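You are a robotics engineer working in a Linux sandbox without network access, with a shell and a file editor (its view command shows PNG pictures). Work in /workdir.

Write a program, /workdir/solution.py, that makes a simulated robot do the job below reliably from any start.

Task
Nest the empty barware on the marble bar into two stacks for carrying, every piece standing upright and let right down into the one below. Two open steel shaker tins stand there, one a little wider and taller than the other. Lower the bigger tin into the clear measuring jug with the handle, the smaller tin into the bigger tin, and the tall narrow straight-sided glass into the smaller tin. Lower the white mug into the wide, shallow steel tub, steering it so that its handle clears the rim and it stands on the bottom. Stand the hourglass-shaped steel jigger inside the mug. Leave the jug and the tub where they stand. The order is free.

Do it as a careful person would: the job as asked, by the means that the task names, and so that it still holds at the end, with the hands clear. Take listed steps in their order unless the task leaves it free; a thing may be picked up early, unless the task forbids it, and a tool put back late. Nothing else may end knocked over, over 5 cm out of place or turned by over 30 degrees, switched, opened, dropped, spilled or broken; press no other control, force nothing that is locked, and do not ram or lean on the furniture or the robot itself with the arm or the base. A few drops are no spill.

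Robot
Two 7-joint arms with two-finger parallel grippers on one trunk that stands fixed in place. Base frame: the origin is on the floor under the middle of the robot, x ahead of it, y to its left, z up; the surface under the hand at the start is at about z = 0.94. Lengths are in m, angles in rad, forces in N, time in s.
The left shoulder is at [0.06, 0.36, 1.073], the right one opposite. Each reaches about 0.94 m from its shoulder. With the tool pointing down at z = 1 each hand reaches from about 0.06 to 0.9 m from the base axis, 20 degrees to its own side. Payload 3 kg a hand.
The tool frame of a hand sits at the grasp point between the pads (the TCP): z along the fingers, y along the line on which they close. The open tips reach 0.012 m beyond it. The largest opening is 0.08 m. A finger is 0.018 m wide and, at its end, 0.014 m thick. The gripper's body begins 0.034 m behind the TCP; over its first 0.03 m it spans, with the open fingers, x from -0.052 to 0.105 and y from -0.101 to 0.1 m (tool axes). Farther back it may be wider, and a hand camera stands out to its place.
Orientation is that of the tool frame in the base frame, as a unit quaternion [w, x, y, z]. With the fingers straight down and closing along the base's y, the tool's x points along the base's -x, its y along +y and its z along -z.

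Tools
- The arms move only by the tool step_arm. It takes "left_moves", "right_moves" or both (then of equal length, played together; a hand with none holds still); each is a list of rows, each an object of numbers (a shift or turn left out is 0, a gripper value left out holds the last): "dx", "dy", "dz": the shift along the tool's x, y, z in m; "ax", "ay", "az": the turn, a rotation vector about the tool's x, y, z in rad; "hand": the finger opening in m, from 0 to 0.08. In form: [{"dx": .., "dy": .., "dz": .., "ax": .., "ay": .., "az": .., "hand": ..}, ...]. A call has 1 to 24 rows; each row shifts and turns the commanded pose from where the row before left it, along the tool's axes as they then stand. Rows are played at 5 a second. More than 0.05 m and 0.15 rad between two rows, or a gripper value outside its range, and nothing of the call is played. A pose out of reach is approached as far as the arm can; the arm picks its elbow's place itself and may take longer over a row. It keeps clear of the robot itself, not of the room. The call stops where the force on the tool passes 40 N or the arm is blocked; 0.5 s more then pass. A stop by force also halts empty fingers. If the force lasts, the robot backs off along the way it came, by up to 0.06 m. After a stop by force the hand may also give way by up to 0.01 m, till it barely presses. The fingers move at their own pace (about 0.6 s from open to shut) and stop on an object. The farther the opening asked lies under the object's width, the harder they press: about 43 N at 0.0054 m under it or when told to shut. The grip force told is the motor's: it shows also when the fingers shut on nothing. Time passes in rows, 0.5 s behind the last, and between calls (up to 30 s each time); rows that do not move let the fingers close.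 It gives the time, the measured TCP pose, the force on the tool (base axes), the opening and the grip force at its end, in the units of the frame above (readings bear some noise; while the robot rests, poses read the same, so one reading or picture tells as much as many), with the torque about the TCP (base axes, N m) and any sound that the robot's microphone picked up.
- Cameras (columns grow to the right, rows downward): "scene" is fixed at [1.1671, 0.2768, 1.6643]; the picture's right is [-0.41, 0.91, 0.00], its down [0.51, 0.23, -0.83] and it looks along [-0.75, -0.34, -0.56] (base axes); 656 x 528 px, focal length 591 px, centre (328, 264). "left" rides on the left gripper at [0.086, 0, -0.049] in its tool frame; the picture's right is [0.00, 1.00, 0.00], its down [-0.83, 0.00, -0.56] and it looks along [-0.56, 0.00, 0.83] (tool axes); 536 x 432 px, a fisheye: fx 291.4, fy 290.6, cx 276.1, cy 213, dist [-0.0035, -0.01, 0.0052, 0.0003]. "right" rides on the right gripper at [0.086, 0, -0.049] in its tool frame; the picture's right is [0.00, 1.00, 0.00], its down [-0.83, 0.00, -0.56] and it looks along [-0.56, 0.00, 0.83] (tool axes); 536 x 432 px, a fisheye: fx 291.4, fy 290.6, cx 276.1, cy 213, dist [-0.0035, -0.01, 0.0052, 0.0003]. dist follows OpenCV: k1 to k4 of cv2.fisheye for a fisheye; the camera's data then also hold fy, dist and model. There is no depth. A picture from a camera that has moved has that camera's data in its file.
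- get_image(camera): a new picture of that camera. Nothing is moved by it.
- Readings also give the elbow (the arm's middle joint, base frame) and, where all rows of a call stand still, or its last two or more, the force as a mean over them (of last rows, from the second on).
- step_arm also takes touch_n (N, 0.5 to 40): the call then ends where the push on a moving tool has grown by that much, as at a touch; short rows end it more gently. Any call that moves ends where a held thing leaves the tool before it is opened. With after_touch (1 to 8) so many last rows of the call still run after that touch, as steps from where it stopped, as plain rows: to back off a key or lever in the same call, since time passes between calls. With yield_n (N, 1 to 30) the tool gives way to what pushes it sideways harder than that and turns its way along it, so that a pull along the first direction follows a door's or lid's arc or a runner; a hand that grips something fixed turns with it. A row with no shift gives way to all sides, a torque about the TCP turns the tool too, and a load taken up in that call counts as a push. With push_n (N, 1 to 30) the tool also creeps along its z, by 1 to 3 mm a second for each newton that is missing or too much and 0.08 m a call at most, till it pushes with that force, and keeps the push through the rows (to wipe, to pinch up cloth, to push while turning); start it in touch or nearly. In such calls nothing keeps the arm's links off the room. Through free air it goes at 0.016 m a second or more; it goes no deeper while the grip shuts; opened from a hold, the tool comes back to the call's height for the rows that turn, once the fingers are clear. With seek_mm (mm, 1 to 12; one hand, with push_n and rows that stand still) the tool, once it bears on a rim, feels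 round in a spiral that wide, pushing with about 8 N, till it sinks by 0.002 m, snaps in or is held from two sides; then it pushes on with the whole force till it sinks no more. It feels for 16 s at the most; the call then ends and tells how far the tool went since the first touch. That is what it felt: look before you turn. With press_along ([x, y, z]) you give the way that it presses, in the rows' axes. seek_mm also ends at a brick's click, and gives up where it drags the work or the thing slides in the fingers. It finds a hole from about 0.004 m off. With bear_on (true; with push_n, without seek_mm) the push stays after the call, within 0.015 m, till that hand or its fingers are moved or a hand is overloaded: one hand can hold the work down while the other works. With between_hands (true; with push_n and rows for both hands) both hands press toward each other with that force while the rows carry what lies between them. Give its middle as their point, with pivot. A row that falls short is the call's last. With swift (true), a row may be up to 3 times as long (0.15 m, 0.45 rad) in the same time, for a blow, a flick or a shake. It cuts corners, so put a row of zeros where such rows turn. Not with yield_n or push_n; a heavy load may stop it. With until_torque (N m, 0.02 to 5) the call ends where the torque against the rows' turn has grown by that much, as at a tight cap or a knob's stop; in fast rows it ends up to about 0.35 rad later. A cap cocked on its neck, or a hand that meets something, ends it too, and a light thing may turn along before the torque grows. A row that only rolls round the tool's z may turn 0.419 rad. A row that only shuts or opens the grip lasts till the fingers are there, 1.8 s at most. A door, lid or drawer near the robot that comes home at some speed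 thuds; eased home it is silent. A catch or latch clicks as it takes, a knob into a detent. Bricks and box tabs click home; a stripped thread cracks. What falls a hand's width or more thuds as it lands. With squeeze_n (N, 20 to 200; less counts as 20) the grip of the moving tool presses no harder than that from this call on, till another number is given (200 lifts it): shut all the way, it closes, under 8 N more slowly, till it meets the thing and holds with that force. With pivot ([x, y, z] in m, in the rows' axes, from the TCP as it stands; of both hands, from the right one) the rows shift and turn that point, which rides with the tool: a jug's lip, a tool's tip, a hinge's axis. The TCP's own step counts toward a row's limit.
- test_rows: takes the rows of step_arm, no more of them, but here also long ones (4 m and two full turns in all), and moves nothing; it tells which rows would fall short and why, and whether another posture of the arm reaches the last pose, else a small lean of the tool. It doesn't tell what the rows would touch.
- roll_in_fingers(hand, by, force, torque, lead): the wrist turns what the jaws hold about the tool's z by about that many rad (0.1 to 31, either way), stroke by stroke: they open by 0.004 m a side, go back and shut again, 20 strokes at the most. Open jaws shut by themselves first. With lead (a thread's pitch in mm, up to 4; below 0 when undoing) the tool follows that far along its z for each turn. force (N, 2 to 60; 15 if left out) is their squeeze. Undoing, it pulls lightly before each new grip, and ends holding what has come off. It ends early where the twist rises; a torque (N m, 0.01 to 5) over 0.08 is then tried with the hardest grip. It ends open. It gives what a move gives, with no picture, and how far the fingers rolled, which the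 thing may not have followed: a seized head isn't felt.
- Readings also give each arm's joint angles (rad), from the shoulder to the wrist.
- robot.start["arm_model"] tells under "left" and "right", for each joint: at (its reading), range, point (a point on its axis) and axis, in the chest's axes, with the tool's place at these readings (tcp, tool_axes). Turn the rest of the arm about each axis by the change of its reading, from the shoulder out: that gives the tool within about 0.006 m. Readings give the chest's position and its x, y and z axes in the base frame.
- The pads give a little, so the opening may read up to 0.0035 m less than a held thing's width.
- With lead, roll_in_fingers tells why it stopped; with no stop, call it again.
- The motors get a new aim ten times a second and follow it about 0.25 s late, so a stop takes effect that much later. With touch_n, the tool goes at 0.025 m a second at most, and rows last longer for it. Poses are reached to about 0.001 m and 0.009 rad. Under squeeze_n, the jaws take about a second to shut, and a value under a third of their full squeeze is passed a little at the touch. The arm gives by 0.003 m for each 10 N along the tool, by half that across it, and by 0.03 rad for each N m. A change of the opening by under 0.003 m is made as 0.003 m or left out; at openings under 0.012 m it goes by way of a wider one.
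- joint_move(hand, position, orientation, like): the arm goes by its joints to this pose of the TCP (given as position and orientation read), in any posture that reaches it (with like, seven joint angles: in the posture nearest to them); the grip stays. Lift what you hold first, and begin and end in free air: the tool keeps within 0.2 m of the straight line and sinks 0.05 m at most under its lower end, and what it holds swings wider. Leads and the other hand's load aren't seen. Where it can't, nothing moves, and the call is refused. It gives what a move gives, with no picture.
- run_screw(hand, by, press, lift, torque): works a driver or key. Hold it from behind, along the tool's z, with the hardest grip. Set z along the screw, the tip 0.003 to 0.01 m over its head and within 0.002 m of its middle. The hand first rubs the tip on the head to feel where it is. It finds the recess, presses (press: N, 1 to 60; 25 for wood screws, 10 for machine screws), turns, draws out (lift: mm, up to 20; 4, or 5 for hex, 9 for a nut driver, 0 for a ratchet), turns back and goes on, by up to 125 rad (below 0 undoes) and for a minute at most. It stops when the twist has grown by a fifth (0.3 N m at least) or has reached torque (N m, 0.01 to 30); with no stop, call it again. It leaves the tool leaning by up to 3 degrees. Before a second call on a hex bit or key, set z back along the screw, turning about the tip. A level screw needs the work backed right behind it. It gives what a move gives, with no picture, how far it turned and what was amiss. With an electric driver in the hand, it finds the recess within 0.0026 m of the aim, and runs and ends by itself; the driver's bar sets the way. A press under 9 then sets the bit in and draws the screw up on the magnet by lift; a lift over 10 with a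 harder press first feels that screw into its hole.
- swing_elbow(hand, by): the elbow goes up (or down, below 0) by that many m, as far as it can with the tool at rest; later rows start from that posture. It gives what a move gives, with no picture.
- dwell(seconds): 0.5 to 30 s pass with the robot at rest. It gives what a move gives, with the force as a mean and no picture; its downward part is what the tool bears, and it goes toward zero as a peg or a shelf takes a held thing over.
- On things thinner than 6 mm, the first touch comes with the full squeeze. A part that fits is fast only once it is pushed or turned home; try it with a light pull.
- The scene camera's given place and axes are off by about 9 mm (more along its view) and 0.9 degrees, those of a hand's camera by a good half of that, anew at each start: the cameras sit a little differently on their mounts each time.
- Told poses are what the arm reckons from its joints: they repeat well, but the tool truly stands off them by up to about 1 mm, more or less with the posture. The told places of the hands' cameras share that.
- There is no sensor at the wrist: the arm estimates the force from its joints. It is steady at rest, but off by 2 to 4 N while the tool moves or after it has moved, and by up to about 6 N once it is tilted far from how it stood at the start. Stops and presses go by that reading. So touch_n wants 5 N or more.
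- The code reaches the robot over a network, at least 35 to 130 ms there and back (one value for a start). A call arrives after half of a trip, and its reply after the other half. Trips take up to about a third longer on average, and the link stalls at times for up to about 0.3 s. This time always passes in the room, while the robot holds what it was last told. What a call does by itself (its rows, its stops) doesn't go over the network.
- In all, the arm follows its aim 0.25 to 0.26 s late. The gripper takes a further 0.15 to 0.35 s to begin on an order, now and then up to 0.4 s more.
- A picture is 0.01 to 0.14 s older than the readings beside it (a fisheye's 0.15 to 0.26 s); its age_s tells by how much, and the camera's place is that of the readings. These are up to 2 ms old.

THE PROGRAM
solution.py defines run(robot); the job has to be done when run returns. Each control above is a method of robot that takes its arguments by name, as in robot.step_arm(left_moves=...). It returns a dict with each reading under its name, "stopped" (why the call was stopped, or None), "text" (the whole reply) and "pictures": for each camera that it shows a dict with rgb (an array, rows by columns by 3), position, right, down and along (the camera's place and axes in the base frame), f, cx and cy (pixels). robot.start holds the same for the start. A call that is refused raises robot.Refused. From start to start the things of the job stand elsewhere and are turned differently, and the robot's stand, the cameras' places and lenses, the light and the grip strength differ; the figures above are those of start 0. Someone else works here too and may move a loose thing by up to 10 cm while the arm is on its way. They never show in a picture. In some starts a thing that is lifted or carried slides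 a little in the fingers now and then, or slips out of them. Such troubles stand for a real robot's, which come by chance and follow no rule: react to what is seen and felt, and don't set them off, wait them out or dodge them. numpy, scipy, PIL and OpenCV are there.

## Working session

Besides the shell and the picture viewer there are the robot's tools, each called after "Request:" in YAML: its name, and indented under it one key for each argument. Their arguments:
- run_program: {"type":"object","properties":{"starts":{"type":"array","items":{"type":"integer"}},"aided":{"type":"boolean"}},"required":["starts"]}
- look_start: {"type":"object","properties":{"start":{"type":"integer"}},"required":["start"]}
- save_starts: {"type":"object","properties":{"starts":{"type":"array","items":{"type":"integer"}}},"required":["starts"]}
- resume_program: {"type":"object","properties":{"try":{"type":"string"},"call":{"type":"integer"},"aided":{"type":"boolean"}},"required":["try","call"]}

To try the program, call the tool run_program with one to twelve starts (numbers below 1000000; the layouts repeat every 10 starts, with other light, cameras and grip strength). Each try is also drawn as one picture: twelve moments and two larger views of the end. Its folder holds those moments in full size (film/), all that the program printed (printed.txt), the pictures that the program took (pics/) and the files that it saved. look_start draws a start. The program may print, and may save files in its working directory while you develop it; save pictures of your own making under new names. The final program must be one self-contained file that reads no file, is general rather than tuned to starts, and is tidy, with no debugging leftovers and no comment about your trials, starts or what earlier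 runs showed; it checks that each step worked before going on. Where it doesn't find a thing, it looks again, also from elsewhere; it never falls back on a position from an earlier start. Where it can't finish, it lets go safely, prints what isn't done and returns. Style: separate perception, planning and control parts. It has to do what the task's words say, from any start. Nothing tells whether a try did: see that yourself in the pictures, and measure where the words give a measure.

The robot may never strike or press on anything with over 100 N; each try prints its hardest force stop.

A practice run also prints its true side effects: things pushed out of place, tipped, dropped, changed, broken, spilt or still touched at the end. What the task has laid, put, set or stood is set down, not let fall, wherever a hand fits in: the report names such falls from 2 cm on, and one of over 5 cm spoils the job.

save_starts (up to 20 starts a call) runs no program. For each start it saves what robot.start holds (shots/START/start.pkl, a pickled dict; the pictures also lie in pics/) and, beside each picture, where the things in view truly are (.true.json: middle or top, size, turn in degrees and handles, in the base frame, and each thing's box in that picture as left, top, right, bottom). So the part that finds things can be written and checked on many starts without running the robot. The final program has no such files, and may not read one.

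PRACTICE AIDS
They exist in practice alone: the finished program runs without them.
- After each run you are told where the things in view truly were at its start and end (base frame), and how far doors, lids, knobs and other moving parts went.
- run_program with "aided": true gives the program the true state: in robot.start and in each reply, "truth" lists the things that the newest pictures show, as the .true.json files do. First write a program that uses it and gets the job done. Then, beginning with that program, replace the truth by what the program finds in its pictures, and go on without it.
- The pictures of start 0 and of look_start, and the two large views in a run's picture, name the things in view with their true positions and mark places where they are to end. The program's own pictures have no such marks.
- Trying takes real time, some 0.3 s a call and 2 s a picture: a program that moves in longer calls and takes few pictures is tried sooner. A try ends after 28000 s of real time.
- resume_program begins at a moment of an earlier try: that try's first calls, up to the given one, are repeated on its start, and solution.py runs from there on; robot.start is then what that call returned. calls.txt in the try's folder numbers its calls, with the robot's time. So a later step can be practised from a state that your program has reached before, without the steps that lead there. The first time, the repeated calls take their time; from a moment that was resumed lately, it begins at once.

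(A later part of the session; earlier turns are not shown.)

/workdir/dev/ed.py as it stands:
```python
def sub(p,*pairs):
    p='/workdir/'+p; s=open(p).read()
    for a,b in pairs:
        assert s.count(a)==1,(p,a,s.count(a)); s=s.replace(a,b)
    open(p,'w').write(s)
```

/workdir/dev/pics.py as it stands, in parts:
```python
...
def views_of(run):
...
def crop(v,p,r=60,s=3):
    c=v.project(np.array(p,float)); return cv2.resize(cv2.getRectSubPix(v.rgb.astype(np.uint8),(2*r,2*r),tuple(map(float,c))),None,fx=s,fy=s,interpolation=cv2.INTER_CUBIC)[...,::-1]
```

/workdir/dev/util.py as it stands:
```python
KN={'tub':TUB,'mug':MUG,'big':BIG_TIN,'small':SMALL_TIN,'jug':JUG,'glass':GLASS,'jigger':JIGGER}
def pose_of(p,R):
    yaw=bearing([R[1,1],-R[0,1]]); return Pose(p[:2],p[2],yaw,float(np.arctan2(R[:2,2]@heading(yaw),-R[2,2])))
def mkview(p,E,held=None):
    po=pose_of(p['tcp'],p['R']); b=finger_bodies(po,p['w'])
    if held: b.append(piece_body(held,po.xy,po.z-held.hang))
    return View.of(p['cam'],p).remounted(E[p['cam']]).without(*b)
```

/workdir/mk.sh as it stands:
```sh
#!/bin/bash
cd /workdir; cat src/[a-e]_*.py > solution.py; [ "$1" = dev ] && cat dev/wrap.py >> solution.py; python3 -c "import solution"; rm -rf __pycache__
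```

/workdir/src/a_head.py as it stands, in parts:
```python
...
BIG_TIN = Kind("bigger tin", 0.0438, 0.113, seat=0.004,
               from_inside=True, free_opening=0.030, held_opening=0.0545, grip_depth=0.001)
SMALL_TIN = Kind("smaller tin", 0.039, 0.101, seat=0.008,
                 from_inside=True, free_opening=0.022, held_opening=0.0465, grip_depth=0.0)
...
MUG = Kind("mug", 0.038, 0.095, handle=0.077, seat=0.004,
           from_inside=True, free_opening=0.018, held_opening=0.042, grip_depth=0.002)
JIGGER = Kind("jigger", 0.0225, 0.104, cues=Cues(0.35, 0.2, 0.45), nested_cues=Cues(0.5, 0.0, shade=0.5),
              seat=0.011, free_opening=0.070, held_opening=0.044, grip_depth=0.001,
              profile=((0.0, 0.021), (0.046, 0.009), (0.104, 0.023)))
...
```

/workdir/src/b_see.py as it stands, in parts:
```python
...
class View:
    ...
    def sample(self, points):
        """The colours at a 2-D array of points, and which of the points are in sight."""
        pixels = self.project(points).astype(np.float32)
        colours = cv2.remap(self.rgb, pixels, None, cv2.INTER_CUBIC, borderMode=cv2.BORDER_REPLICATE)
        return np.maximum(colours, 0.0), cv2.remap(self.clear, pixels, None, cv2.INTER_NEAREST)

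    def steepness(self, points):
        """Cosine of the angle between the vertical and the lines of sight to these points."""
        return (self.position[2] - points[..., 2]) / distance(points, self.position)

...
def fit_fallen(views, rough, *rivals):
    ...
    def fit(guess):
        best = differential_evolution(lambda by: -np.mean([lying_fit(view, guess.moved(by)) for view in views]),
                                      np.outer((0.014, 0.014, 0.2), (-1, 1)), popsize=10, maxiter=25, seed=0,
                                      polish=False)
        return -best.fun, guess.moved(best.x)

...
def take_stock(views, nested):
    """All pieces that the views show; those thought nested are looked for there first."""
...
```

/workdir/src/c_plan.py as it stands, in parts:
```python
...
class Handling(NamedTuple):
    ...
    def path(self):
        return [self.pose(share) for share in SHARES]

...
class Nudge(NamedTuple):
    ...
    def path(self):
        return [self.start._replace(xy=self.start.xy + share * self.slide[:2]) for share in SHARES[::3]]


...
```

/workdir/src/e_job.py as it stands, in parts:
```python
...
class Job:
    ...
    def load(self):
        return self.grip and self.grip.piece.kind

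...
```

```bash
cd /workdir && cat src/e_*.py; cat dev/wrap.py dev/topple.py dev/sum.sh; cat dev/t_stock.py dev/pics.py; ls dev
```

```text
# ---------------------------------------------------------------------------------------------
# The job
# ---------------------------------------------------------------------------------------------

IN_PLACE = 0.008                 # how far a piece may be seen from where the plan has it
SEARCH_SPAN = 0.13               # how far round its last place a piece is looked for first
SWEEP_OFFSETS = (0.0, 0.04, -0.04)
MOST_ATTEMPTS = 10


class Job:
    """Nests the pieces one by one, checking each step and looking again after a setback."""

    def __init__(self, robot):
        self.arms = Arms(robot)
        self.mounts = dict.fromkeys(HANDS, np.zeros(6))
        self.pieces, self.planner, self.grip = {}, None, None
        self.at_work = set()
        self.sweeps, self.attempts, self.grips_tried = 0, Counter(), Counter()

    def work(self):
        self.survey()
        while kind := self.next_due():
            self.attempts[kind] += 1
            try:
                self.nest(kind)
            except Setback as setback:
                print(f"{kind.name}: {setback}; looking again")
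                self.recover(kind)

    def next_due(self):
        """A loose piece whose holder is ready; one that has given trouble waits for the others."""
        due = [kind for kind, holder in HOLDER.items()
               if kind in self.pieces and not self.pieces[kind].nested and self.attempts[kind] < MOST_ATTEMPTS
               and holder in self.pieces and self.pieces[holder].in_place]
        return min(due, key=lambda kind: self.attempts[kind] // 3, default=None)

    def undone(self):
        return [kind for kind in HOLDER if kind not in self.pieces or not self.pieces[kind].nested]

    # Looking

    def look(self, *hands):
        views = []
        for hand, picture in zip(hands, self.arms.pictures(hands)):
            pose = self.arms.pose(hand)
            bodies = finger_bodies(pose, self.arms.opening(hand))
            if self.grip:
                bodies.append(self.grip.piece.body() + pose.position - self.grip.pose.position)
            views.append(View.of(hand, picture).remounted(self.mounts[hand]).without(*bodies))
        return views

    def sweep(self):
        """Views of the whole bar; the first ones calibrate the cameras."""
        self.clear_for(None)
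        views = []
        for station in survey_stations(self.arms.reaches, SWEEP_OFFSETS[self.sweeps % len(SWEEP_OFFSETS)]):
            self.arms.follow({hand: [pose] for hand, pose in station.items()})
            views += self.look(*HANDS)
        self.arms.follow({hand: [PARKED[hand]] for hand in HANDS})
        self.sweeps += 1
        if self.sweeps > 1:
            return views
        self.mounts = calibrate(views)
        return [view.remounted(self.mounts[view.hand]) for view in views]

    def survey(self):
        """Find all pieces; for a missing one look closely where it was, then from other places."""
        known = list(self.pieces.values())
        for _ in range(2):
            views = self.sweep()
            self.pieces = take_stock(views, {piece.kind for piece in known if piece.nested})
            self.planner = Planner(self.arms.reaches, self.pieces, BareBar(views, self.pieces.values()))
            for piece in known:
                if piece.kind not in self.pieces and (seen := self.inspect(piece, span=0.03)):
                    self.pieces[piece.kind] = seen
            if len(self.pieces) == len(KINDS):
                break

    def confirm(self, hand, kind):
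        """Check that the piece under the hand is where the plan has it; gives how far it is off."""
        known = self.pieces[kind]
        seen = find_near(self.look(hand), known, self.pieces, span=0.03, expected=0.006)
        if seen is None or distance(seen.xy, known.xy) > IN_PLACE:
            raise Setback(f"the {kind.name} is not seen where it was")
        self.pieces[kind] = seen
        return seen.xy - known.xy

    def inspect(self, piece, span, hand=None):
        """The piece as two new views show it near its supposed place; or None."""
        hand, views = hand or self.planner.nearer_hand(piece.xy), []
        for pose in self.planner.lookouts(hand, piece.xy):
            self.travel(hand, pose)
            views += self.look(hand)
        if isinstance(piece, Fallen):
            return fit_fallen(unveiled(views, self.planner.besides(piece.kind)), piece)
        seen = find_near(views, piece, self.pieces, span, expected=0.005)
        return seen and with_handle(views, seen)

    def check_left(self, hand, piece, span):
        """See that a piece is as the hand was to leave it."""
        self.pieces[piece.kind] = piece
        seen = self.inspect(piece, span, hand)
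        if seen is None:
            raise Setback(f"the {piece.kind.name} is not seen as it was let go")
        self.pieces[piece.kind] = seen

    # Moving

    @property
    def load(self):
        return self.grip and self.grip.piece.kind

    def clear_for(self, hand):
        """Park any other hand that is out over the bar."""
        for other in self.at_work - {hand}:
            here, goal = self.arms.pose(other), PARKED[other]
            try:
                self.arms.follow({other: self.planner.route(other, here, goal) or [here.at(TRAVEL_Z), goal]})
            except Setback:
                self.arms.untangle(other, goal)
        self.at_work &= {hand}

    def way_to(self, hand, goal):
        self.clear_for(hand)
        return self.planner.route(hand, self.arms.pose(hand), goal, self.load)

    def can_reach(self, hand, goal, *onward):
        path = self.way_to(hand, goal)
        return path is not None and self.arms.can_follow(hand, [*path, *onward])

    def travel(self, hand, goal):
        path = self.way_to(hand, goal)
        if path is None:
            raise Setback("the hand has no clear way")
        self.at_work.add(hand)
        self.arms.follow({hand: path}, STEADY if self.grip else BRISK)

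    def descend(self, hand, pose):
        if self.arms.lower(hand, pose) > pose.z + 0.003:
            raise Setback("the hand met something on its way down")

    # Handling

    def nest(self, kind):
        """Bring a piece into its holder, or else nearer to that end."""
        if isinstance(self.pieces[kind], Fallen):
            return self.stand_up(self.pieces[kind])
        if self.pick_up(kind):
            seat = next((pose for _, pose in self.planner.seats(self.grip)
                         if self.can_reach(self.grip.hand, pose)), None)
            if seat:
                return self.put_down(seat, nested=True)
        else:
            blocker = self.planner.in_the_way(kind)
            if not (blocker and self.pick_up(blocker)):
                raise Setback("neither hand can get at it")
        self.set_aside()

    def pick_up(self, kind):
        """Take hold of a piece, in a way that has not failed twice; False if no grip on it can be reached."""
        grips = sorted(self.planner.grips(kind), key=lambda grip: self.grips_tried[grip.manner] // 2)
        grip = next((grip for grip in grips if self.can_reach(grip.hand, grip.pose)), None)
        if grip is None:
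            return False
        hand = grip.hand
        self.grips_tried[grip.manner] += 1
        self.arms.set_fingers(hand, kind.free_opening)
        self.travel(hand, self.planner.hover(hand, grip.pose, grip.piece))
        pose = grip.pose._replace(xy=grip.pose.xy + self.confirm(hand, kind))
        self.descend(hand, pose)
        self.arms.set_fingers(hand, FULL_OPENING if kind.from_inside else 0.0)
        self.grip = Grip(hand, pose, self.pieces[kind])
        self.check_hold()
        return True

    def check_hold(self):
        if not self.arms.holds(self.grip.hand, self.load):
            raise Setback(f"the {self.load.name} is not in the fingers")

    def let_go(self):
        self.arms.set_fingers(self.grip.hand, self.load.free_opening)
        self.grip = None

    def put_down(self, pose, nested):
        """Carry the load to this pose, lower it till it bears, let go and see that it stands."""
        hand, kind = self.grip.hand, self.load
        landed = self.grip.landing(pose, nested)
        brim = max((piece.top for piece in self.planner.around(landed)), default=BAR_Z + JUG.height)
        self.travel(hand, pose.at(brim + kind.hang + LEAST_HEADROOM))
        self.check_hold()
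        if nested:
            pose = pose._replace(xy=pose.xy + self.confirm(hand, AIM[kind]))
        reached = self.arms.lower(hand, pose.at(self.planner.floor(pose, landed) or pose.z))
        self.check_hold()
        if reached > pose.z + kind.grip_depth + FINGER_TIP:
            raise Setback(f"the {kind.name} bore on something before it was down")
        self.let_go()
        self.check_left(hand, replace(landed, xy=pose.xy), span=0.015)

    def set_aside(self):
        """Stand the load on a free spot of the bar."""
        for pose in self.planner.free_spots(self.grip):
            if self.can_reach(self.grip.hand, pose):
                return self.put_down(pose, nested=False)
        raise Setback(f"there is no room to put the {self.load.name} down")

    def stand_up(self, piece):
        """Tip a fallen piece onto its foot, if need be after sliding it to where there is room."""
        plan = next((plan for plan in self.planner.rightings(piece)
                     if all(self.can_reach(step.hand, *step.path) for step in plan)), None)
        if plan is None:
            raise Setback("neither hand can get at it as it lies")
        for step in plan:
            step = step._replace(piece=self.pieces[piece.kind])
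            if isinstance(step, Nudge):
                self.nudge(step)
            else:
                self.handle(step)
            self.check_left(step.hand, step.outcome, span=0.03)

    def approach(self, step, opening):
        self.arms.set_fingers(step.hand, opening)
        self.travel(step.hand, self.planner.hover(step.hand, step.path[0], step.piece))
        self.descend(step.hand, step.path[0])

    def nudge(self, step):
        self.approach(step, 0.0)
        self.arms.feel(step.hand, step.path[-1])

    def handle(self, step):
        """Take hold of a fallen piece and lead it along, with its foot on the bar."""
        hand, path, kind = step.hand, step.path, step.piece.kind
        self.approach(step, FULL_OPENING)
        self.arms.set_fingers(hand, 0.0)
        try:
            if self.arms.opening(hand) < kind.radius / 2:
                raise Setback(f"the {kind.name} is not in the fingers")
            if step.slide is None and self.arms.opening(hand) < kind.held_opening - 0.002:
                self.pieces[kind] = step.piece.moved((0.0, 0.0, np.pi))
                raise Setback("the end in the fingers is too narrow to be its mouth")
            self.arms.follow({hand: path}, STEADY)
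            self.arms.lower(hand, path[-1].at(path[-1].z - 0.004))
        finally:
            self.arms.set_fingers(hand, FULL_OPENING)

    def recover(self, kind):
        """Find out anew where the pieces stand: nearby if that will do, else over the whole bar."""
        try:
            seen = self.search_nearby(kind)
        except Setback:
            seen = None
            self.withdraw()
        if seen and not seen.nested and self.attempts[kind] % 3:
            self.pieces[seen.kind] = seen
        else:
            self.survey()

    def search_nearby(self, kind):
        """Empty the hand and look for the piece that was lost or not where it should be."""
        suspect = self.pieces[kind]
        if self.grip and self.arms.holds(self.grip.hand, self.load):
            suspect = self.pieces[AIM[kind]]
            self.set_aside()
        elif self.grip:
            suspect = self.grip.landing(self.arms.pose(self.grip.hand), nested=False)
            self.let_go()
        return self.inspect(suspect, SEARCH_SPAN)

    def withdraw(self):
        """Lower what is still held till it bears, let go and take the hands away."""
        if self.grip:
            self.arms.lower(self.grip.hand, self.arms.pose(self.grip.hand).at(self.grip.pose.z))
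            self.let_go()
        self.clear_for(None)


def run(robot):
    job = Job(robot)
    for stage in (job.work, job.withdraw):
        try:
            stage()
        except Setback as setback:
            print(f"Cannot go on: {setback}")
    for kind in job.undone():
        print(f"Not done: the {kind.name} is not in the {HOLDER[kind].name}.")
    if not job.undone():
        print("Both stacks are nested.")


# ---- development wrapper -------------------------------------------------------------------
import sys, pickle, time, traceback
sys.path.insert(0,'/workdir/dev')
from base import NAMES
_KN={'big':BIG_TIN,'small':SMALL_TIN,'glass':GLASS,'mug':MUG,'jigger':JIGGER,'jug':JUG,'tub':TUB}; _NK={v:k for k,v in _KN.items()}
_RT=Counter(); _run=run; _T={}; _L=[]; _F=None; _J=[]
def _log(*a): print(*a,file=_F,flush=True)
def _axis(n):
    t=_T[n]; return np.array(t['centre'][:2])-{'jug':0.015,'mug':0.0185}.get(n,0)*heading(np.radians(t['yaw']))
class _Proxy:
    def __init__(s,r): s._r=r; s.start=r.start; s.Refused=r.Refused; s.st=dict(r.start); s.low=9
    def __getattr__(s,name):
        f=getattr(s._r,name)
        def g(**kw):
            t0=time.time(); o=f(**kw); _RT[name]+=time.time()-t0; s.st.update(o); tr=o.pop('truth',None) or []
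            if isinstance(tr,dict): tr=tr.get('things',[])
            for t in tr:
                if t['name'] in NAMES: _T[NAMES[t['name']]]=t
            who='/'.join(fr.name for fr in traceback.extract_stack()[-9:-2] if fr.name in Job.__dict__ or fr.name in('lower','set_fingers'))
            if name=='get_image':
                c=kw['camera']; p=dict(o['pictures'][c]); p['rgb']=cv2.imencode('.png',p['rgb'])[1]; J=_J[0]
                p.update(cam=c,tag=who,truth=dict(_T),w=s.st[c+'_width'],held=J.load and _NK[J.load]); p['tcp'],p['R']=J.arms.frame(c); _L.append(p)
            elif name=='test_rows':
                if 'every row is in reach' not in o['text']: _log('   test',list(kw),o['text'][:260].replace('\n',' '))
            elif name=='step_arm':
                hs=[h for h in HANDS if h+'_moves' in kw]; s.low=min([s.low]+[o[h+'_elbow'][2] for h in hs])
                if len(hs)==1 or o['stopped']:
                    h=hs[0]; J=_J[0]; extra=''
                    if J.load and _T:
                        n=_NK[J.load]; extra='held %s off %s dz %.1f tilt %s'%(n,np.round((_axis(n)-o[h+'_position'][:2])*1000,1),1000*(_T[n]['centre'][2]-J.load.height/2+J.load.hang-o[h+'_position'][2]),_T[n]['tilt'])
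                    _log('%6.1f'%o['time_s'],h[0],who,len(kw[h+'_moves']),o[h+'_position'],'w',o[h+'_width'],'F',o[h+'_ft_force'],'elb %.2f rt %.0f'%(o[h+'_elbow'][2],time.time()-t0),extra,(o['stopped'] or o['text'].split('time_s')[0].replace('\n',' '))[:160])
            return o
        return g
_best=Plane.best
def _b(self,scores,bias):
    sc,xy=_best(self,scores,bias); d=distance(self.grid.xy(),xy)
    Plane.last=(float(scores[d<0.002].max()),float((scores+bias)[d>0.008].max()),xy); return sc,xy
Plane.best=_b
_fn=find_near; _fb=find_on_bar; _wh=with_handle
def _rep(tag,k,nv,res):
    a,b,xy=Plane.last; n=_NK[k]
    _log('   SEE',tag,n,'views',nv,'pic',len(_L)-1,'score %.2f/%.2f'%(a,b),np.round(xy,4),'ok' if res else 'NONE','err %.1f'%(1000*distance(xy,_axis(n))) if n in _T else '')
def find_near(views,piece,pieces,span,**kw):
    r=_fn(views,piece,pieces,span,**kw); _rep('near%.3f%s%s'%(span,'N'*piece.nested,'L'*bool(_J[0].grip)),piece.kind,len(views),r); return r
def find_on_bar(views,kind,pieces,*a):
    r=_fb(views,kind,pieces,*a); _rep('bar',kind,len(views),r); return r
def with_handle(views,piece):
    r=_wh(views,piece); n=_NK[piece.kind]
    if piece.kind.handle: _log('   HANDLE',n,round(np.degrees(r.turn)),'true',_T[n]['yaw']%360 if n in _T else '')
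    return r
_init=Job.__init__
def _i(self,robot): _J.append(self); _init(self,robot)
Job.__init__=_i
_rec=Job.recover
def _r(self,*a): _log('RECOVER',sys.exc_info()[1]); return _rec(self,*a)
Job.recover=_r
_pd=Job.put_down
def _p(self,pose,nested):
    g=self.grip; _log('PUT',_NK[self.load],g.hand,'lean %.0f yaw %.0f -> %.0f'%tuple(np.degrees([g.pose.lean,g.pose.yaw,pose.yaw])),nested); return _pd(self,pose,nested)
Job.put_down=_p
_de=differential_evolution; _ff=fit_fallen; _DE=[]
def differential_evolution(*a,**k):
    r=_de(*a,**k); _DE.append(-r.fun); return r
def fit_fallen(views,rough,*a):
    r=_ff(views,rough,*a); n=_NK[rough.kind]
    _log('   FALLEN',n,'views',len(views),'pic',len(_L)-1,np.round(_DE[-1-len(a):],2),(np.round(r.xy,3),round(np.degrees(r.turn)%360)) if r else 'NONE',(_T[n]['centre'],_T[n]['tilt']) if n in _T else ''); return r
_cl=Job.check_left
def _c(self,hand,piece,span):
    n=_NK[piece.kind]; po=self.arms.pose(hand)
    try: return _cl(self,hand,piece,span)
    finally:
        if span>0.02: _log('LEFT',n,hand,type(piece).__name__,np.round(piece.xy,3),'yaw %.0f lean %.0f'%(np.degrees(po.yaw),np.degrees(po.lean)),(_T[n]['centre'],_T[n]['tilt']) if n in _T else '')
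Job.check_left=_c
def run(robot):
    global _F
    _F=open('trace.txt','w'); P=_Proxy(robot); t=time.time()
    try: _run(P)
    finally:
        _log('END real %.0f sim %.0f lowest elbow %.3f'%(time.time()-t,P.st['time_s'],P.low),{k:round(v) for k,v in _RT.items()})
        pickle.dump(_L,open('log.pkl','wb')); pickle.dump(_J[0].mounts,open('cal.pkl','wb'))

def _topple(self,kind,rng):
    self.pick_up(kind); g=self.grip; h=g.hand; A=self.arms; n=_NK[kind]; tilt=np.radians(38)
    for _ in range(400):
        xy=g.pose.xy+rng.uniform(-0.13,0.13,2); d=rng.uniform(-np.pi,np.pi); mid=xy+0.02*heading(d)
        if min(distance(mid,_axis(m))-_KN[m].extent for m in _KN if m!=n)<0.13 or not(0.27<mid[0]<0.76 and -0.25<mid[1]<0.42): continue
        sg=rng.choice([-1,1]); yaw=(d+(np.pi if sg>0 else 0)+np.pi)%(2*np.pi)-np.pi
        p=Pose(xy,BAR_Z+kind.hang*np.cos(tilt)+kind.radius*np.sin(tilt)+0.002,yaw,g.pose.lean+sg*tilt); up=Pose(xy-kind.hang*np.sin(tilt)*heading(d),g.pose.z+0.008,yaw,g.pose.lean)
        if abs(yaw)>2.8 or (p.position-0.3*p.axes[:,2])[0]>0.76 or not 0.24<self.arms.reaches[h].stretch(p)<0.7 or self.arms.reaches[h].stretch(up)<0.22: continue
        if min(gap(q,(PALM,CAMERA,OPEN_FINGERS),crests(self.planner.besides(kind))) for q in (p,up))<0.03 or min(distance(up.xy,_axis(m))-_KN[m].extent for m in _KN if m!=n)<0.09: continue
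        path=self.way_to(h,up)
        if path and A.can_follow(h,path+[p]): break
    A.follow({h:path+[p]},STEADY); A.set_fingers(h,0.08); self.grip=None
    A.follow({h:[p.at(p.z+0.07),up._replace(z=1.19)]}); del self.pieces[kind]; self.look(h)
    _log('TOPPLED',n,round(np.degrees(d)),_T[n])
def _work(self):
    rng=np.random.default_rng(int(os.getcwd().split('start')[-1]))
    self.survey()
    for k in (BIG_TIN,SMALL_TIN,MUG,JIGGER,GLASS):
        for _ in range(2):
            try: self.nest(k) if k.from_inside else _topple(self,k,rng); break
            except Setback as e:
                _log('SETBACK',e)
                if 'not seen' in str(e): self.recover(k)
                else:
                    if self.grip: self.let_go()
                    break
    _w(self)
import os
_w=Job.work
Job.work=_work
for r in "$@"; do echo $r $(grep END $r/trace.txt | cut -d' ' -f4-) $(grep PUT $r/trace.txt | grep -vE 'lean 0 .*True' | tr '\n' ';' | sed 's/PUT //g; s/ True//g; s/lean //g'); grep -E 'RECOV|views [12] .*NONE|near0.130|FALLEN|LEFT|SETBACK' $r/trace.txt | cut -c1-160; done
from t_fall import *
seen=set(); out={}; ims=[]
_best=Plane.best
def _b(self,s,b):
    r=_best(self,s,b); Plane.last=r[0]; return r
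Plane.best=_b
import t_fall
G=take_stock.__globals__; _fb=G['find_on_bar']; SC={}
def fb(v,k,p):
    r=_fb(v,k,p); SC[k]=Plane.last; return r
G['find_on_bar']=fb
for name,n,T,V,C,d in cases():
    if name in seen: continue
    seen.add(name); t=time.time(); SC.clear()
    P=take_stock(V,{BIG_TIN,SMALL_TIN,MUG}|({JIGGER} if name=='42' else set())); B=BareBar(V,P.values())
    print(name,'%.0fs'%(time.time()-t),*['%s:%s%s'%(m,'-' if k not in P else ('F' if isinstance(P[k],Fallen) else 'N' if P[k].nested else 'S')+'%.1f'%(1000*distance(P[k].xy,axis(T,m))),'(%.2f)'%SC[k] if k in SC else '') for m,k in KN.items()],flush=True)
    out[name]=({m:(isinstance(P[k],Fallen),P[k].xy,P[k].nested,P[k].turn) for m,k in KN.items() if k in P},B.clearance)
    ims.append(np.clip(B.clearance*1500,0,200)+55*(B.clearance>0))
pickle.dump(out,open('stock.pkl','wb'))
ims+= [0*ims[0]]*(-len(ims)%4)
cv2.imwrite('../v/r.png',np.vstack([np.hstack(ims[i:i+4]) for i in range(0,len(ims),4)]).astype(np.uint8))
from lib import *
import json
globals().update(load_src(*sorted(glob.glob('/workdir/src/[a-c]_*.py')),'/workdir/dev/util.py'))
def views_of(run):
    V={}
    for f in sorted(glob.glob(run+'/pics/*.png')):
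        n=os.path.basename(f)[:-4]
        if n.startswith('000'): continue
        p=json.load(open(f[:-3]+'json')); p['rgb']=cv2.imread(f)[...,::-1]; V[int(n[:3])]=View.of(n[4:],p)
    c=run+'/cal.pkl'
    if not os.path.exists(c): pickle.dump(calibrate(list(V.values())[:18]),open(c,'wb'))
    E=pickle.load(open(c,'rb')); return {n:v.remounted(E[v.hand]) for n,v in V.items()}
def crop(v,p,r=60,s=3):
    c=v.project(np.array(p,float)); return cv2.resize(cv2.getRectSubPix(v.rgb.astype(np.uint8),(2*r,2*r),tuple(map(float,c))),None,fx=s,fy=s,interpolation=cv2.INTER_CUBIC)[...,::-1]
__pycache__
base.py
coarse.pkl
collect.py
e1.py
e2.py
e3.py
ed.py
feat.py
lib.py
list.py
mock.py
mont.py
mont2.py
pics.py
show.py
stock.pkl
sum.sh
t_109.py
t_all.py
t_bare.py
t_cal.py
t_cal2.py
t_fall.py
t_fine.py
t_glob.py
t_loc.py
t_order.py
t_prof.py
t_rect.py
t_right.py
t_shape.py
t_stock.py
topple.py
util.py
v_close.py
v_diff.py
v_lie.py
v_unw.py
wrap.py
```

```bash
cd /workdir/dev && cat util.py t_fall.py lib.py | head -120; nproc; ls ../runs | tail -30
```

```text
KN={'tub':TUB,'mug':MUG,'big':BIG_TIN,'small':SMALL_TIN,'jug':JUG,'glass':GLASS,'jigger':JIGGER}
def pose_of(p,R):
    yaw=bearing([R[1,1],-R[0,1]]); return Pose(p[:2],p[2],yaw,float(np.arctan2(R[:2,2]@heading(yaw),-R[2,2])))
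def mkview(p,E,held=None):
    po=pose_of(p['tcp'],p['R']); b=finger_bodies(po,p['w'])
    if held: b.append(piece_body(held,po.xy,po.z-held.hang))
    return View.of(p['cam'],p).remounted(E[p['cam']]).without(*b)
from lib import *
import re
globals().update(load_src('../src/a_head.py','../src/b_see.py','util.py'))
def cases():
    for run in ['/workdir/runs/009_start39','/workdir/runs/011_start42']+sorted(glob.glob('/workdir/runs/013_*')):
        L=load(run); E=pickle.load(open(run+'/cal.pkl','rb'))
        if len(L)<45: continue
        B=L[-22:-4] if '013' in run else [p for p in L if 'recover/survey' in p['tag']][:18]
        D=dict(re.findall(r'TOPPLED (\w+) (-?\d+)',open(run+'/trace.txt').read()))
        for n,C in (('jigger',L[-4:-2]),('glass',L[-2:])):
            T=B[-1]['truth']
            if T[n]['tilt']>50: yield run[-2:],n,T,[mkview(p,E) for p in B],[mkview(p,E) for p in C] if '013' in run else [],D.get(n)
if __name__=='__main__':
  out={}
  for name,n,T,V,C,d in cases():
    t0=time.time(); k=KN[n]; g=Grid.over_bar(0.002); plane=at_height(g.xy(),BAR_Z+k.radius); ev=np.zeros((3,*g.shape),np.complex64); W=np.zeros(g.shape,np.float32)
    for v in V:
        lo,hi=g.index(v.position[:2]-0.35),g.index(v.position[:2]+0.35)+1; part=np.s_[lo[0]:hi[0],lo[1]:hi[1]]
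        col,seen=v.sample(plane[part]); w=cv2.erode(seen,np.ones((7,7),np.uint8))*np.clip((v.steepness(plane[part])-0.72)/0.22,0,1).astype(np.float32)
        ev[(...,*part)]+=w*rim_evidence(col,Cues(1,0,1),0.8); W[part]+=w
    off=Grid.around((0,0),k.height/2+0.02,g.step).xy()@[1,1j]; S=[]; turns=np.radians(np.arange(0,180,6))
    for turn in turns:
        b=Fallen(k,np.zeros(2),turn=turn).beyond(off); nm=slope(b); nm/=np.abs(nm)+1e-12; band=np.exp(-.5*((b-0.001)/0.002)**2); band/=band.sum(); den=correlate(W,band)+0.3
        S.append([correlate(ev[0],band*nm**2)/den,correlate(ev[2],band*nm)/den])
    S=np.array(S); dist=distance(g.xy(),T[n]['centre'][:2]); free=np.all([distance(g.xy(),axis(T,m))>KN[m].radius+0.03 for m in KN if m!=n],axis=0); r=[]
    for a in (1,0.5,0.25,0):
        s=a*S[:,0]+(1-a)*S[:,1]; m=s.max(0); r.append('%.2f/%.2f/%.2f'%(m[dist<0.012].max(),m[(dist>0.08)&(dist<0.3)&free].max(),m[(dist>0.08)&free].max()))
        if a==0.25: i=np.unravel_index((s*(dist<0.08)).argmax(),s.shape); out[name,n]=(g.xy(i[1:]),turns[i[0]]); r.append('(%.0fmm %.0f %s)'%(1000*dist[i[1:]],np.degrees(turns[i[0]]),d))
    print(name,n,*r,'%.0fs'%(time.time()-t0))
  pickle.dump(out,open('coarse.pkl','wb'))
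import sys,glob,pickle,time,os,types
M=types.ModuleType('M'); sys.modules['M']=M
def load_src(*files):
    src=''.join(open(f).read() for f in files)
    exec(compile(src,'SRC','exec'),M.__dict__); return {k:v for k,v in M.__dict__.items() if not k.startswith('__')}
import numpy as np,cv2
np.set_printoptions(precision=4,suppress=True,linewidth=200)
RUNS=sorted(glob.glob('/workdir/runs/00[67]_start*'))
def load(run):
    L=pickle.load(open(run+'/log.pkl','rb'))
    for p in L: p['rgb']=cv2.imdecode(p['rgb'],1)
    return L
def axis(T,n):
    t=T[n]; c=np.array(t['centre'][:2]); y=np.radians(t['yaw'])
    return c-{'jug':0.015,'mug':0.0185}.get(n,0)*np.array([np.cos(y),np.sin(y)])
2
013_start61
013_start62
013_start63
013_start64
013_start65
013_start66
013_start67
013_start68
013_start69
015_start62
015_start63
017_start63
019_start60
019_start61
019_start64
019_start65
019_start66
019_start67
019_start68
019_start69
020_start100
020_start101
020_start102
020_start103
020_start104
020_start105
020_start106
020_start107
020_start108
020_start109
```

```bash
cd /workdir/dev && timeout 560 python3 t_stock.py 2>&1 | tail -30
```

```text
39 23s tub:S1.7(0.60) mug:N3.5 big:N1.5 small:N1.6 jug:S1.6(0.55) glass:S1.6(0.61) jigger:F2.2(0.21)
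42 20s tub:S0.7(0.71) mug:N1.9 big:N0.5 small:N0.7 jug:S0.1(0.51) glass:F0.9(0.22) jigger:N1.0
60 22s tub:S1.0(0.72) mug:N2.5 big:N1.5 small:N1.6 jug:S1.5(0.50) glass:S2.2(0.55) jigger:F0.3(0.31)
61 31s tub:S2.1(0.70) mug:N3.1 big:N1.6 small:N1.9 jug:S1.6(0.63) glass:F0.8(0.24) jigger:F1.0(0.26)
62 31s tub:S0.9(0.69) mug:N1.5 big:N1.1 small:N1.3 jug:S1.5(0.45) glass:F0.7(0.20) jigger:F1.4(0.24)
63 30s tub:S1.9(0.65) mug:N2.4 big:N1.1 small:N1.6 jug:S1.3(0.62) glass:F1.6(0.21) jigger:F2.6(0.20)
64 32s tub:S1.0(0.74) mug:N0.8 big:N0.2 small:N1.0 jug:S0.8(0.67) glass:F0.9(0.23) jigger:F1.2(0.29)
65 29s tub:S1.7(0.68) mug:N0.5 big:N0.6 small:N0.4 jug:S0.6(0.54) glass:F0.6(0.26) jigger:F1.2(0.23)
66 30s tub:S0.6(0.68) mug:N2.1 big:N0.7 small:N0.6 jug:S0.2(0.48) glass:F0.4(0.22) jigger:F2.2(0.30)
68 30s tub:S0.2(0.67) mug:N1.8 big:N0.6 small:N1.0 jug:S1.3(0.45) glass:F1.5(0.21) jigger:F2.4(0.23)
69 30s tub:S1.9(0.61) mug:N1.8 big:N1.1 small:N1.4 jug:S1.5(0.54) glass:F1.1(0.20) jigger:F1.3(0.25)
```

```bash
cd /workdir && cat runs/020_start107/printed.txt | cut -c1-200 | head -30; ls runs/020_start107/pics | grep png | tr '\n' ' ' | cut -c1-1500; echo; grep -E 'FALLEN|RECOV|TOPPLED' runs/019_start64/trace.txt | cut -c1-200; cat dev/t_109.py | head -30
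```

```text
jigger: stopped in row 11 (right hand): the held thing left the tool; the commanded pose is now the measured one; looking again
jigger: neither hand can get at it as it lies; looking again
jigger: neither hand can get at it as it lies; looking again
Not done: the jigger is not in the mug.
000_left.png 000_right.png 000_scene.png 003_left.png 004_right.png 008_left.png 009_right.png 012_left.png 013_right.png 017_left.png 018_right.png 021_left.png 022_right.png 026_left.png 027_right.png 030_left.png 031_right.png 035_left.png 036_right.png 039_left.png 040_right.png 049_left.png 059_left.png 067_left.png 070_left.png 076_left.png 085_left.png 093_left.png 097_left.png 104_right.png 114_right.png 121_right.png 124_right.png 130_right.png 140_right.png 143_right.png 148_left.png 149_right.png 152_left.png 153_right.png 157_left.png 158_right.png 161_left.png 162_right.png 165_left.png 166_right.png 169_left.png 170_right.png 174_left.png 175_right.png 178_left.png 179_right.png 182_left.png 183_right.png 188_left.png 191_left.png 194_left.png 198_left.png 202_left.png 203_right.png 206_left.png 207_right.png 211_left.png 212_right.png 215_left.png 216_right.png 219_left.png 220_right.png 223_left.png 224_right.png 227_left.png 228_right.png 232_left.png 233_right.png 236_left.png 237_right.png 242_left.png 243_right.png 246_left.png 247_right.png 250_left.png 251_right.png 254_left.png 255_right.png 258_left.png 259_right.png 262_left.png 263_right.png 267_left.png 268_right.png 271_left.png 272_right.png 275_left.png 276_right.png 283_left.png 290_left.png 297_left.png 300_left.png 

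TOPPLED glass 54 {'name': 'tall spoon glass', 'centre': [0.382, 0.362, 0.972], 'size': [0.068, 0.068, 0.15], 'yaw': -36.0, 'tilt': 89, 'foot_top_z': [0.926, 1.019]}
   FALLEN glass views 18 pic 50 [1.04 0.86] (array([0.382, 0.363]), 54) ([0.382, 0.362, 0.972], 89)
   FALLEN jigger views 18 pic 50 [0.44 0.49] NONE ([0.647, -0.186, 0.962], 89)
from pics import *
V=views_of('/workdir/runs/020_start109'); P=Piece(JIGGER,np.array([0.853,-0.405]),True)
def sc(vs,P,span=0.015):
    pl=Plane.of_rim(vs,P,Grid.around(P.xy,0.08,0.001)); s=pl.scores(P); d=distance(pl.grid.xy(),P.xy)
    return '%.2f/%.2f w %.2f'%(s[d<0.004].max(),s[(d>0.008)&(d<0.03)].max(),pl.weight[d<0.02].mean())
for ns in ([147,150],[153,156],[n for n in V if 160<n<200],[n for n in V if 200<n<240]): print(ns[0],sc([V[n] for n in ns],P),[round(float(V[n].steepness(at_height(P.xy,P.top))),2) for n in ns][:6])
cv2.imwrite('../v/r.png',np.hstack([crop(V[n],[0.853,-0.405,1.05],50) for n in (147,150,170)]))
```

```bash
cd /workdir/dev && cat > t_hard.py <<'EOF'
from pics import *
G=take_stock.__globals__
_de=G['differential_evolution']
def de(*a,**k):
    r=_de(*a,**k); print('   DE %.2f'%-r.fun,end=''); return r
G['differential_evolution']=de
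_ff=G['fit_fallen']
def ff(v,r,*a):
    print('\n  rough',np.round(r.xy,3),round(np.degrees(r.turn)),end=''); o=_ff(v,r,*a); print(' ->',o and (np.round(o.xy,3),round(np.degrees(o.turn)))); return o
G['fit_fallen']=ff
ims=[]
run='/workdir/runs/019_start64'; L=load(run); E=pickle.load(open(run+'/cal.pkl','rb'))
print([ (i,p['tag'][-30:]) for i,p in enumerate(L) if i>28][::4])
V=[mkview(p,E) for p in L[33:51]]; T=L[50]['truth']; print({k:(v['centre'],v['tilt'],v['yaw']) for k,v in T.items()})
P=take_stock(V,{BIG_TIN,SMALL_TIN,MUG}); print({k.name:(type(p).__name__,np.round(p.xy,3),p.nested) for k,p in P.items()})
c=T['jigger']['centre']; vs=sorted(V,key=lambda v:-v.steepness(np.array(c))*v.sample(np.array([[c]],float))[1][0,0])[:4]; ims.append(np.hstack([crop(v,c) for v in vs]))
V=views_of('/workdir/runs/020_start107')
for lo,hi in ((145,185),(200,240),(240,280)):
    W=[V[n] for n in V if lo<n<hi]
    P=take_stock(W,{BIG_TIN,SMALL_TIN,MUG}); print({k.name:(type(p).__name__,np.round(p.xy,3),p.nested) for k,p in P.items()})
    if lo==145:
        c=[*P[JIGGER].xy,0.962] if JIGGER in P else None
        pickle.dump({n:(isinstance(P[k],Fallen),P[k].xy,P[k].nested,P[k].turn) for n,k in KN.items() if k in P},open('p107.pkl','wb'))
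        if c: vs=sorted(W,key=lambda v:-v.steepness(np.array(c))*v.sample(np.array([[c]],float))[1][0,0])[:4]; ims.append(np.hstack([crop(v,c) for v in vs]))
cv2.imwrite('../v/r.png',np.vstack(ims))
EOF
timeout 570 python3 t_hard.py
```

```text
[(29, 't_down/check_left/inspect/look'), (33, 'work/survey/look'), (37, 'work/survey/look'), (41, 'work/survey/look'), (45, 'work/survey/look'), (49, 'work/survey/look')]
{'big': ([0.409, -0.178, 1.001], 0, -55.0), 'jug': ([0.406, -0.193, 1.012], 0, -96.0), 'small': ([0.408, -0.177, 0.999], 0, 102.0), 'glass': ([0.382, 0.362, 0.972], 89, -36.0), 'mug': ([0.59, -0.278, 0.991], 0, 2.0), 'tub': ([0.593, -0.278, 0.976], 0, 1.0), 'jigger': ([0.647, -0.186, 0.962], 89, -122.0)}

  rough [0.38  0.361] 54   DE 1.04   DE 0.86 -> (array([0.382, 0.363]), 54)

  rough [ 0.657 -0.192] 156   DE 0.62   DE 0.77 -> (array([ 0.646, -0.187]), 325)
{'tub': ('Piece', array([ 0.592, -0.277]), False), 'measuring jug': ('Piece', array([ 0.408, -0.178]), False), 'mug': ('Piece', array([ 0.573, -0.279]), True), 'bigger tin': ('Piece', array([ 0.409, -0.178]), True), 'smaller tin': ('Piece', array([ 0.409, -0.177]), True), 'tall glass': ('Fallen', array([0.382, 0.363]), False), 'jigger': ('Fallen', array([ 0.646, -0.187]), False)}

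  rough [ 0.594 -0.005] 132   DE 0.79   DE 0.70 -> (array([0.59 , 0.007]), 121)
{'tub': ('Piece', array([ 0.779, -0.18 ]), False), 'measuring jug': ('Piece', array([ 0.476, -0.01 ]), False), 'mug': ('Piece', array([ 0.776, -0.2  ]), True), 'bigger tin': ('Piece', array([ 0.476, -0.011]), True), 'smaller tin': ('Piece', array([ 0.475, -0.011]), True), 'tall glass': ('Piece', array([0.366, 0.169]), False), 'jigger': ('Fallen', array([0.59 , 0.007]), False)}

  rough [ 0.594 -0.005] 132   DE 0.79   DE 0.77 -> (array([0.587, 0.005]), 125)
{'tub': ('Piece', array([ 0.779, -0.18 ]), False), 'measuring jug': ('Piece', array([ 0.476, -0.01 ]), False), 'mug': ('Piece', array([ 0.775, -0.2  ]), True), 'bigger tin': ('Piece', array([ 0.476, -0.011]), True), 'smaller tin': ('Piece', array([ 0.475, -0.011]), True), 'tall glass': ('Piece', array([0.366, 0.169]), False), 'jigger': ('Fallen', array([0.587, 0.005]), False)}

  rough [0.59 0.  ] 132   DE 0.75   DE 0.69 -> (array([0.587, 0.005]), 127)
{'tub': ('Piece', array([ 0.779, -0.18 ]), False), 'measuring jug': ('Piece', array([ 0.476, -0.01 ]), False), 'mug': ('Piece', array([ 0.775, -0.2  ]), True), 'bigger tin': ('Piece', array([ 0.476, -0.011]), True), 'smaller tin': ('Piece', array([ 0.475, -0.011]), True), 'tall glass': ('Piece', array([0.366, 0.169]), False), 'jigger': ('Fallen', array([0.587, 0.005]), False)}
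```

View /workdir/v/r.png

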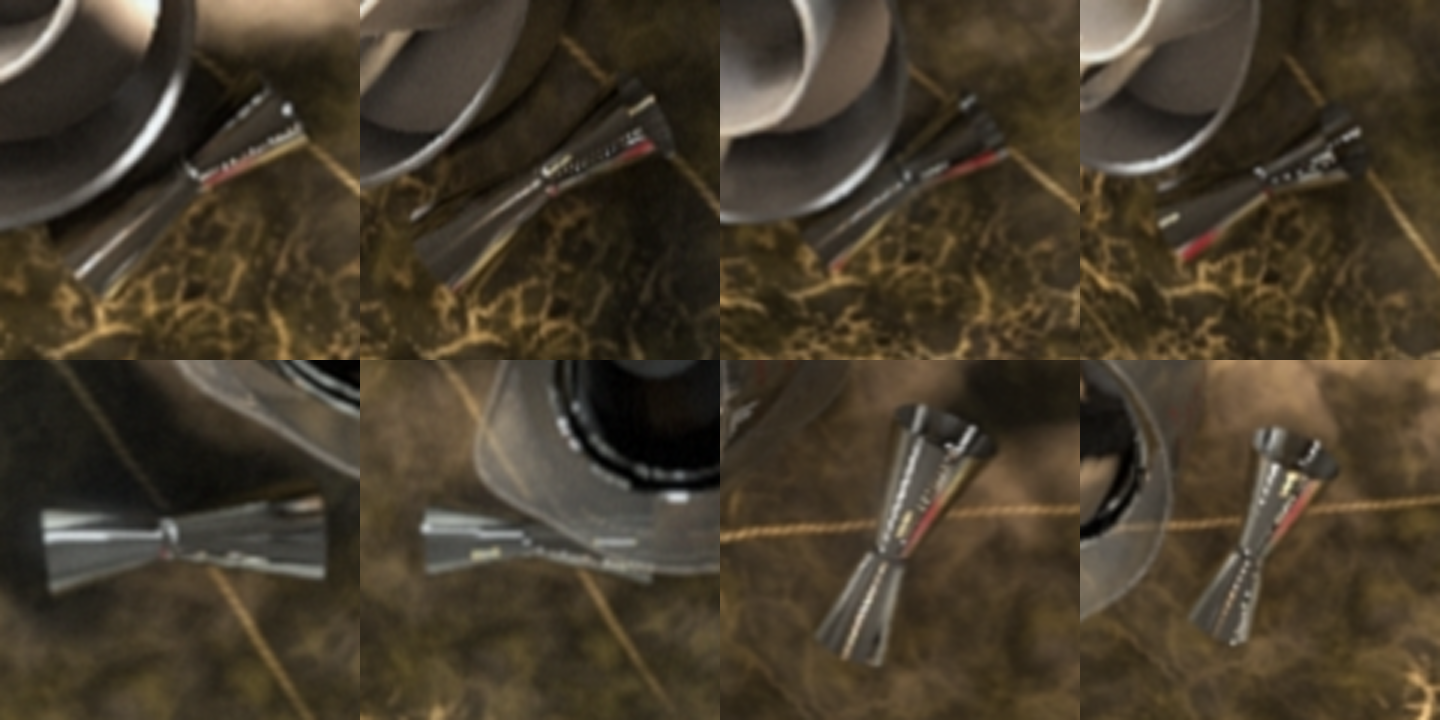

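```bash
cd /workdir && python3 - <<'EOF'
import sys; sys.path.insert(0,'dev')
from ed import sub
sub('src/b_see.py',("np.outer((0.014, 0.014, 0.2), (-1, 1)), popsize=10, maxiter=25","np.outer((0.017, 0.017, 0.25), (-1, 1)), popsize=10, maxiter=30"))
EOF
cd dev && timeout 400 python3 t_hard.py | grep -E 'rough'; cd .. && ./mk.sh dev && cd dev && timeout 170 python3 mock.py 3 0 0.02 | tail -5
```

```text
  rough [0.38  0.361] 54   DE 1.04   DE 0.85 -> (array([0.382, 0.363]), 54)
  rough [ 0.657 -0.192] 156   DE 0.62   DE 0.77 -> (array([ 0.646, -0.187]), 325)
  rough [ 0.594 -0.005] 132   DE 0.79   DE 0.70 -> (array([0.588, 0.006]), 127)
  rough [ 0.594 -0.005] 132   DE 0.79   DE 0.77 -> (array([0.587, 0.005]), 126)
  rough [0.59 0.  ] 132   DE 0.74   DE 0.70 -> (array([0.587, 0.005]), 127)
0.0 {'ok': 3, 'held': 0}
0.02 {'cannot': 2, 'held': 0, 'ok': 1}
```

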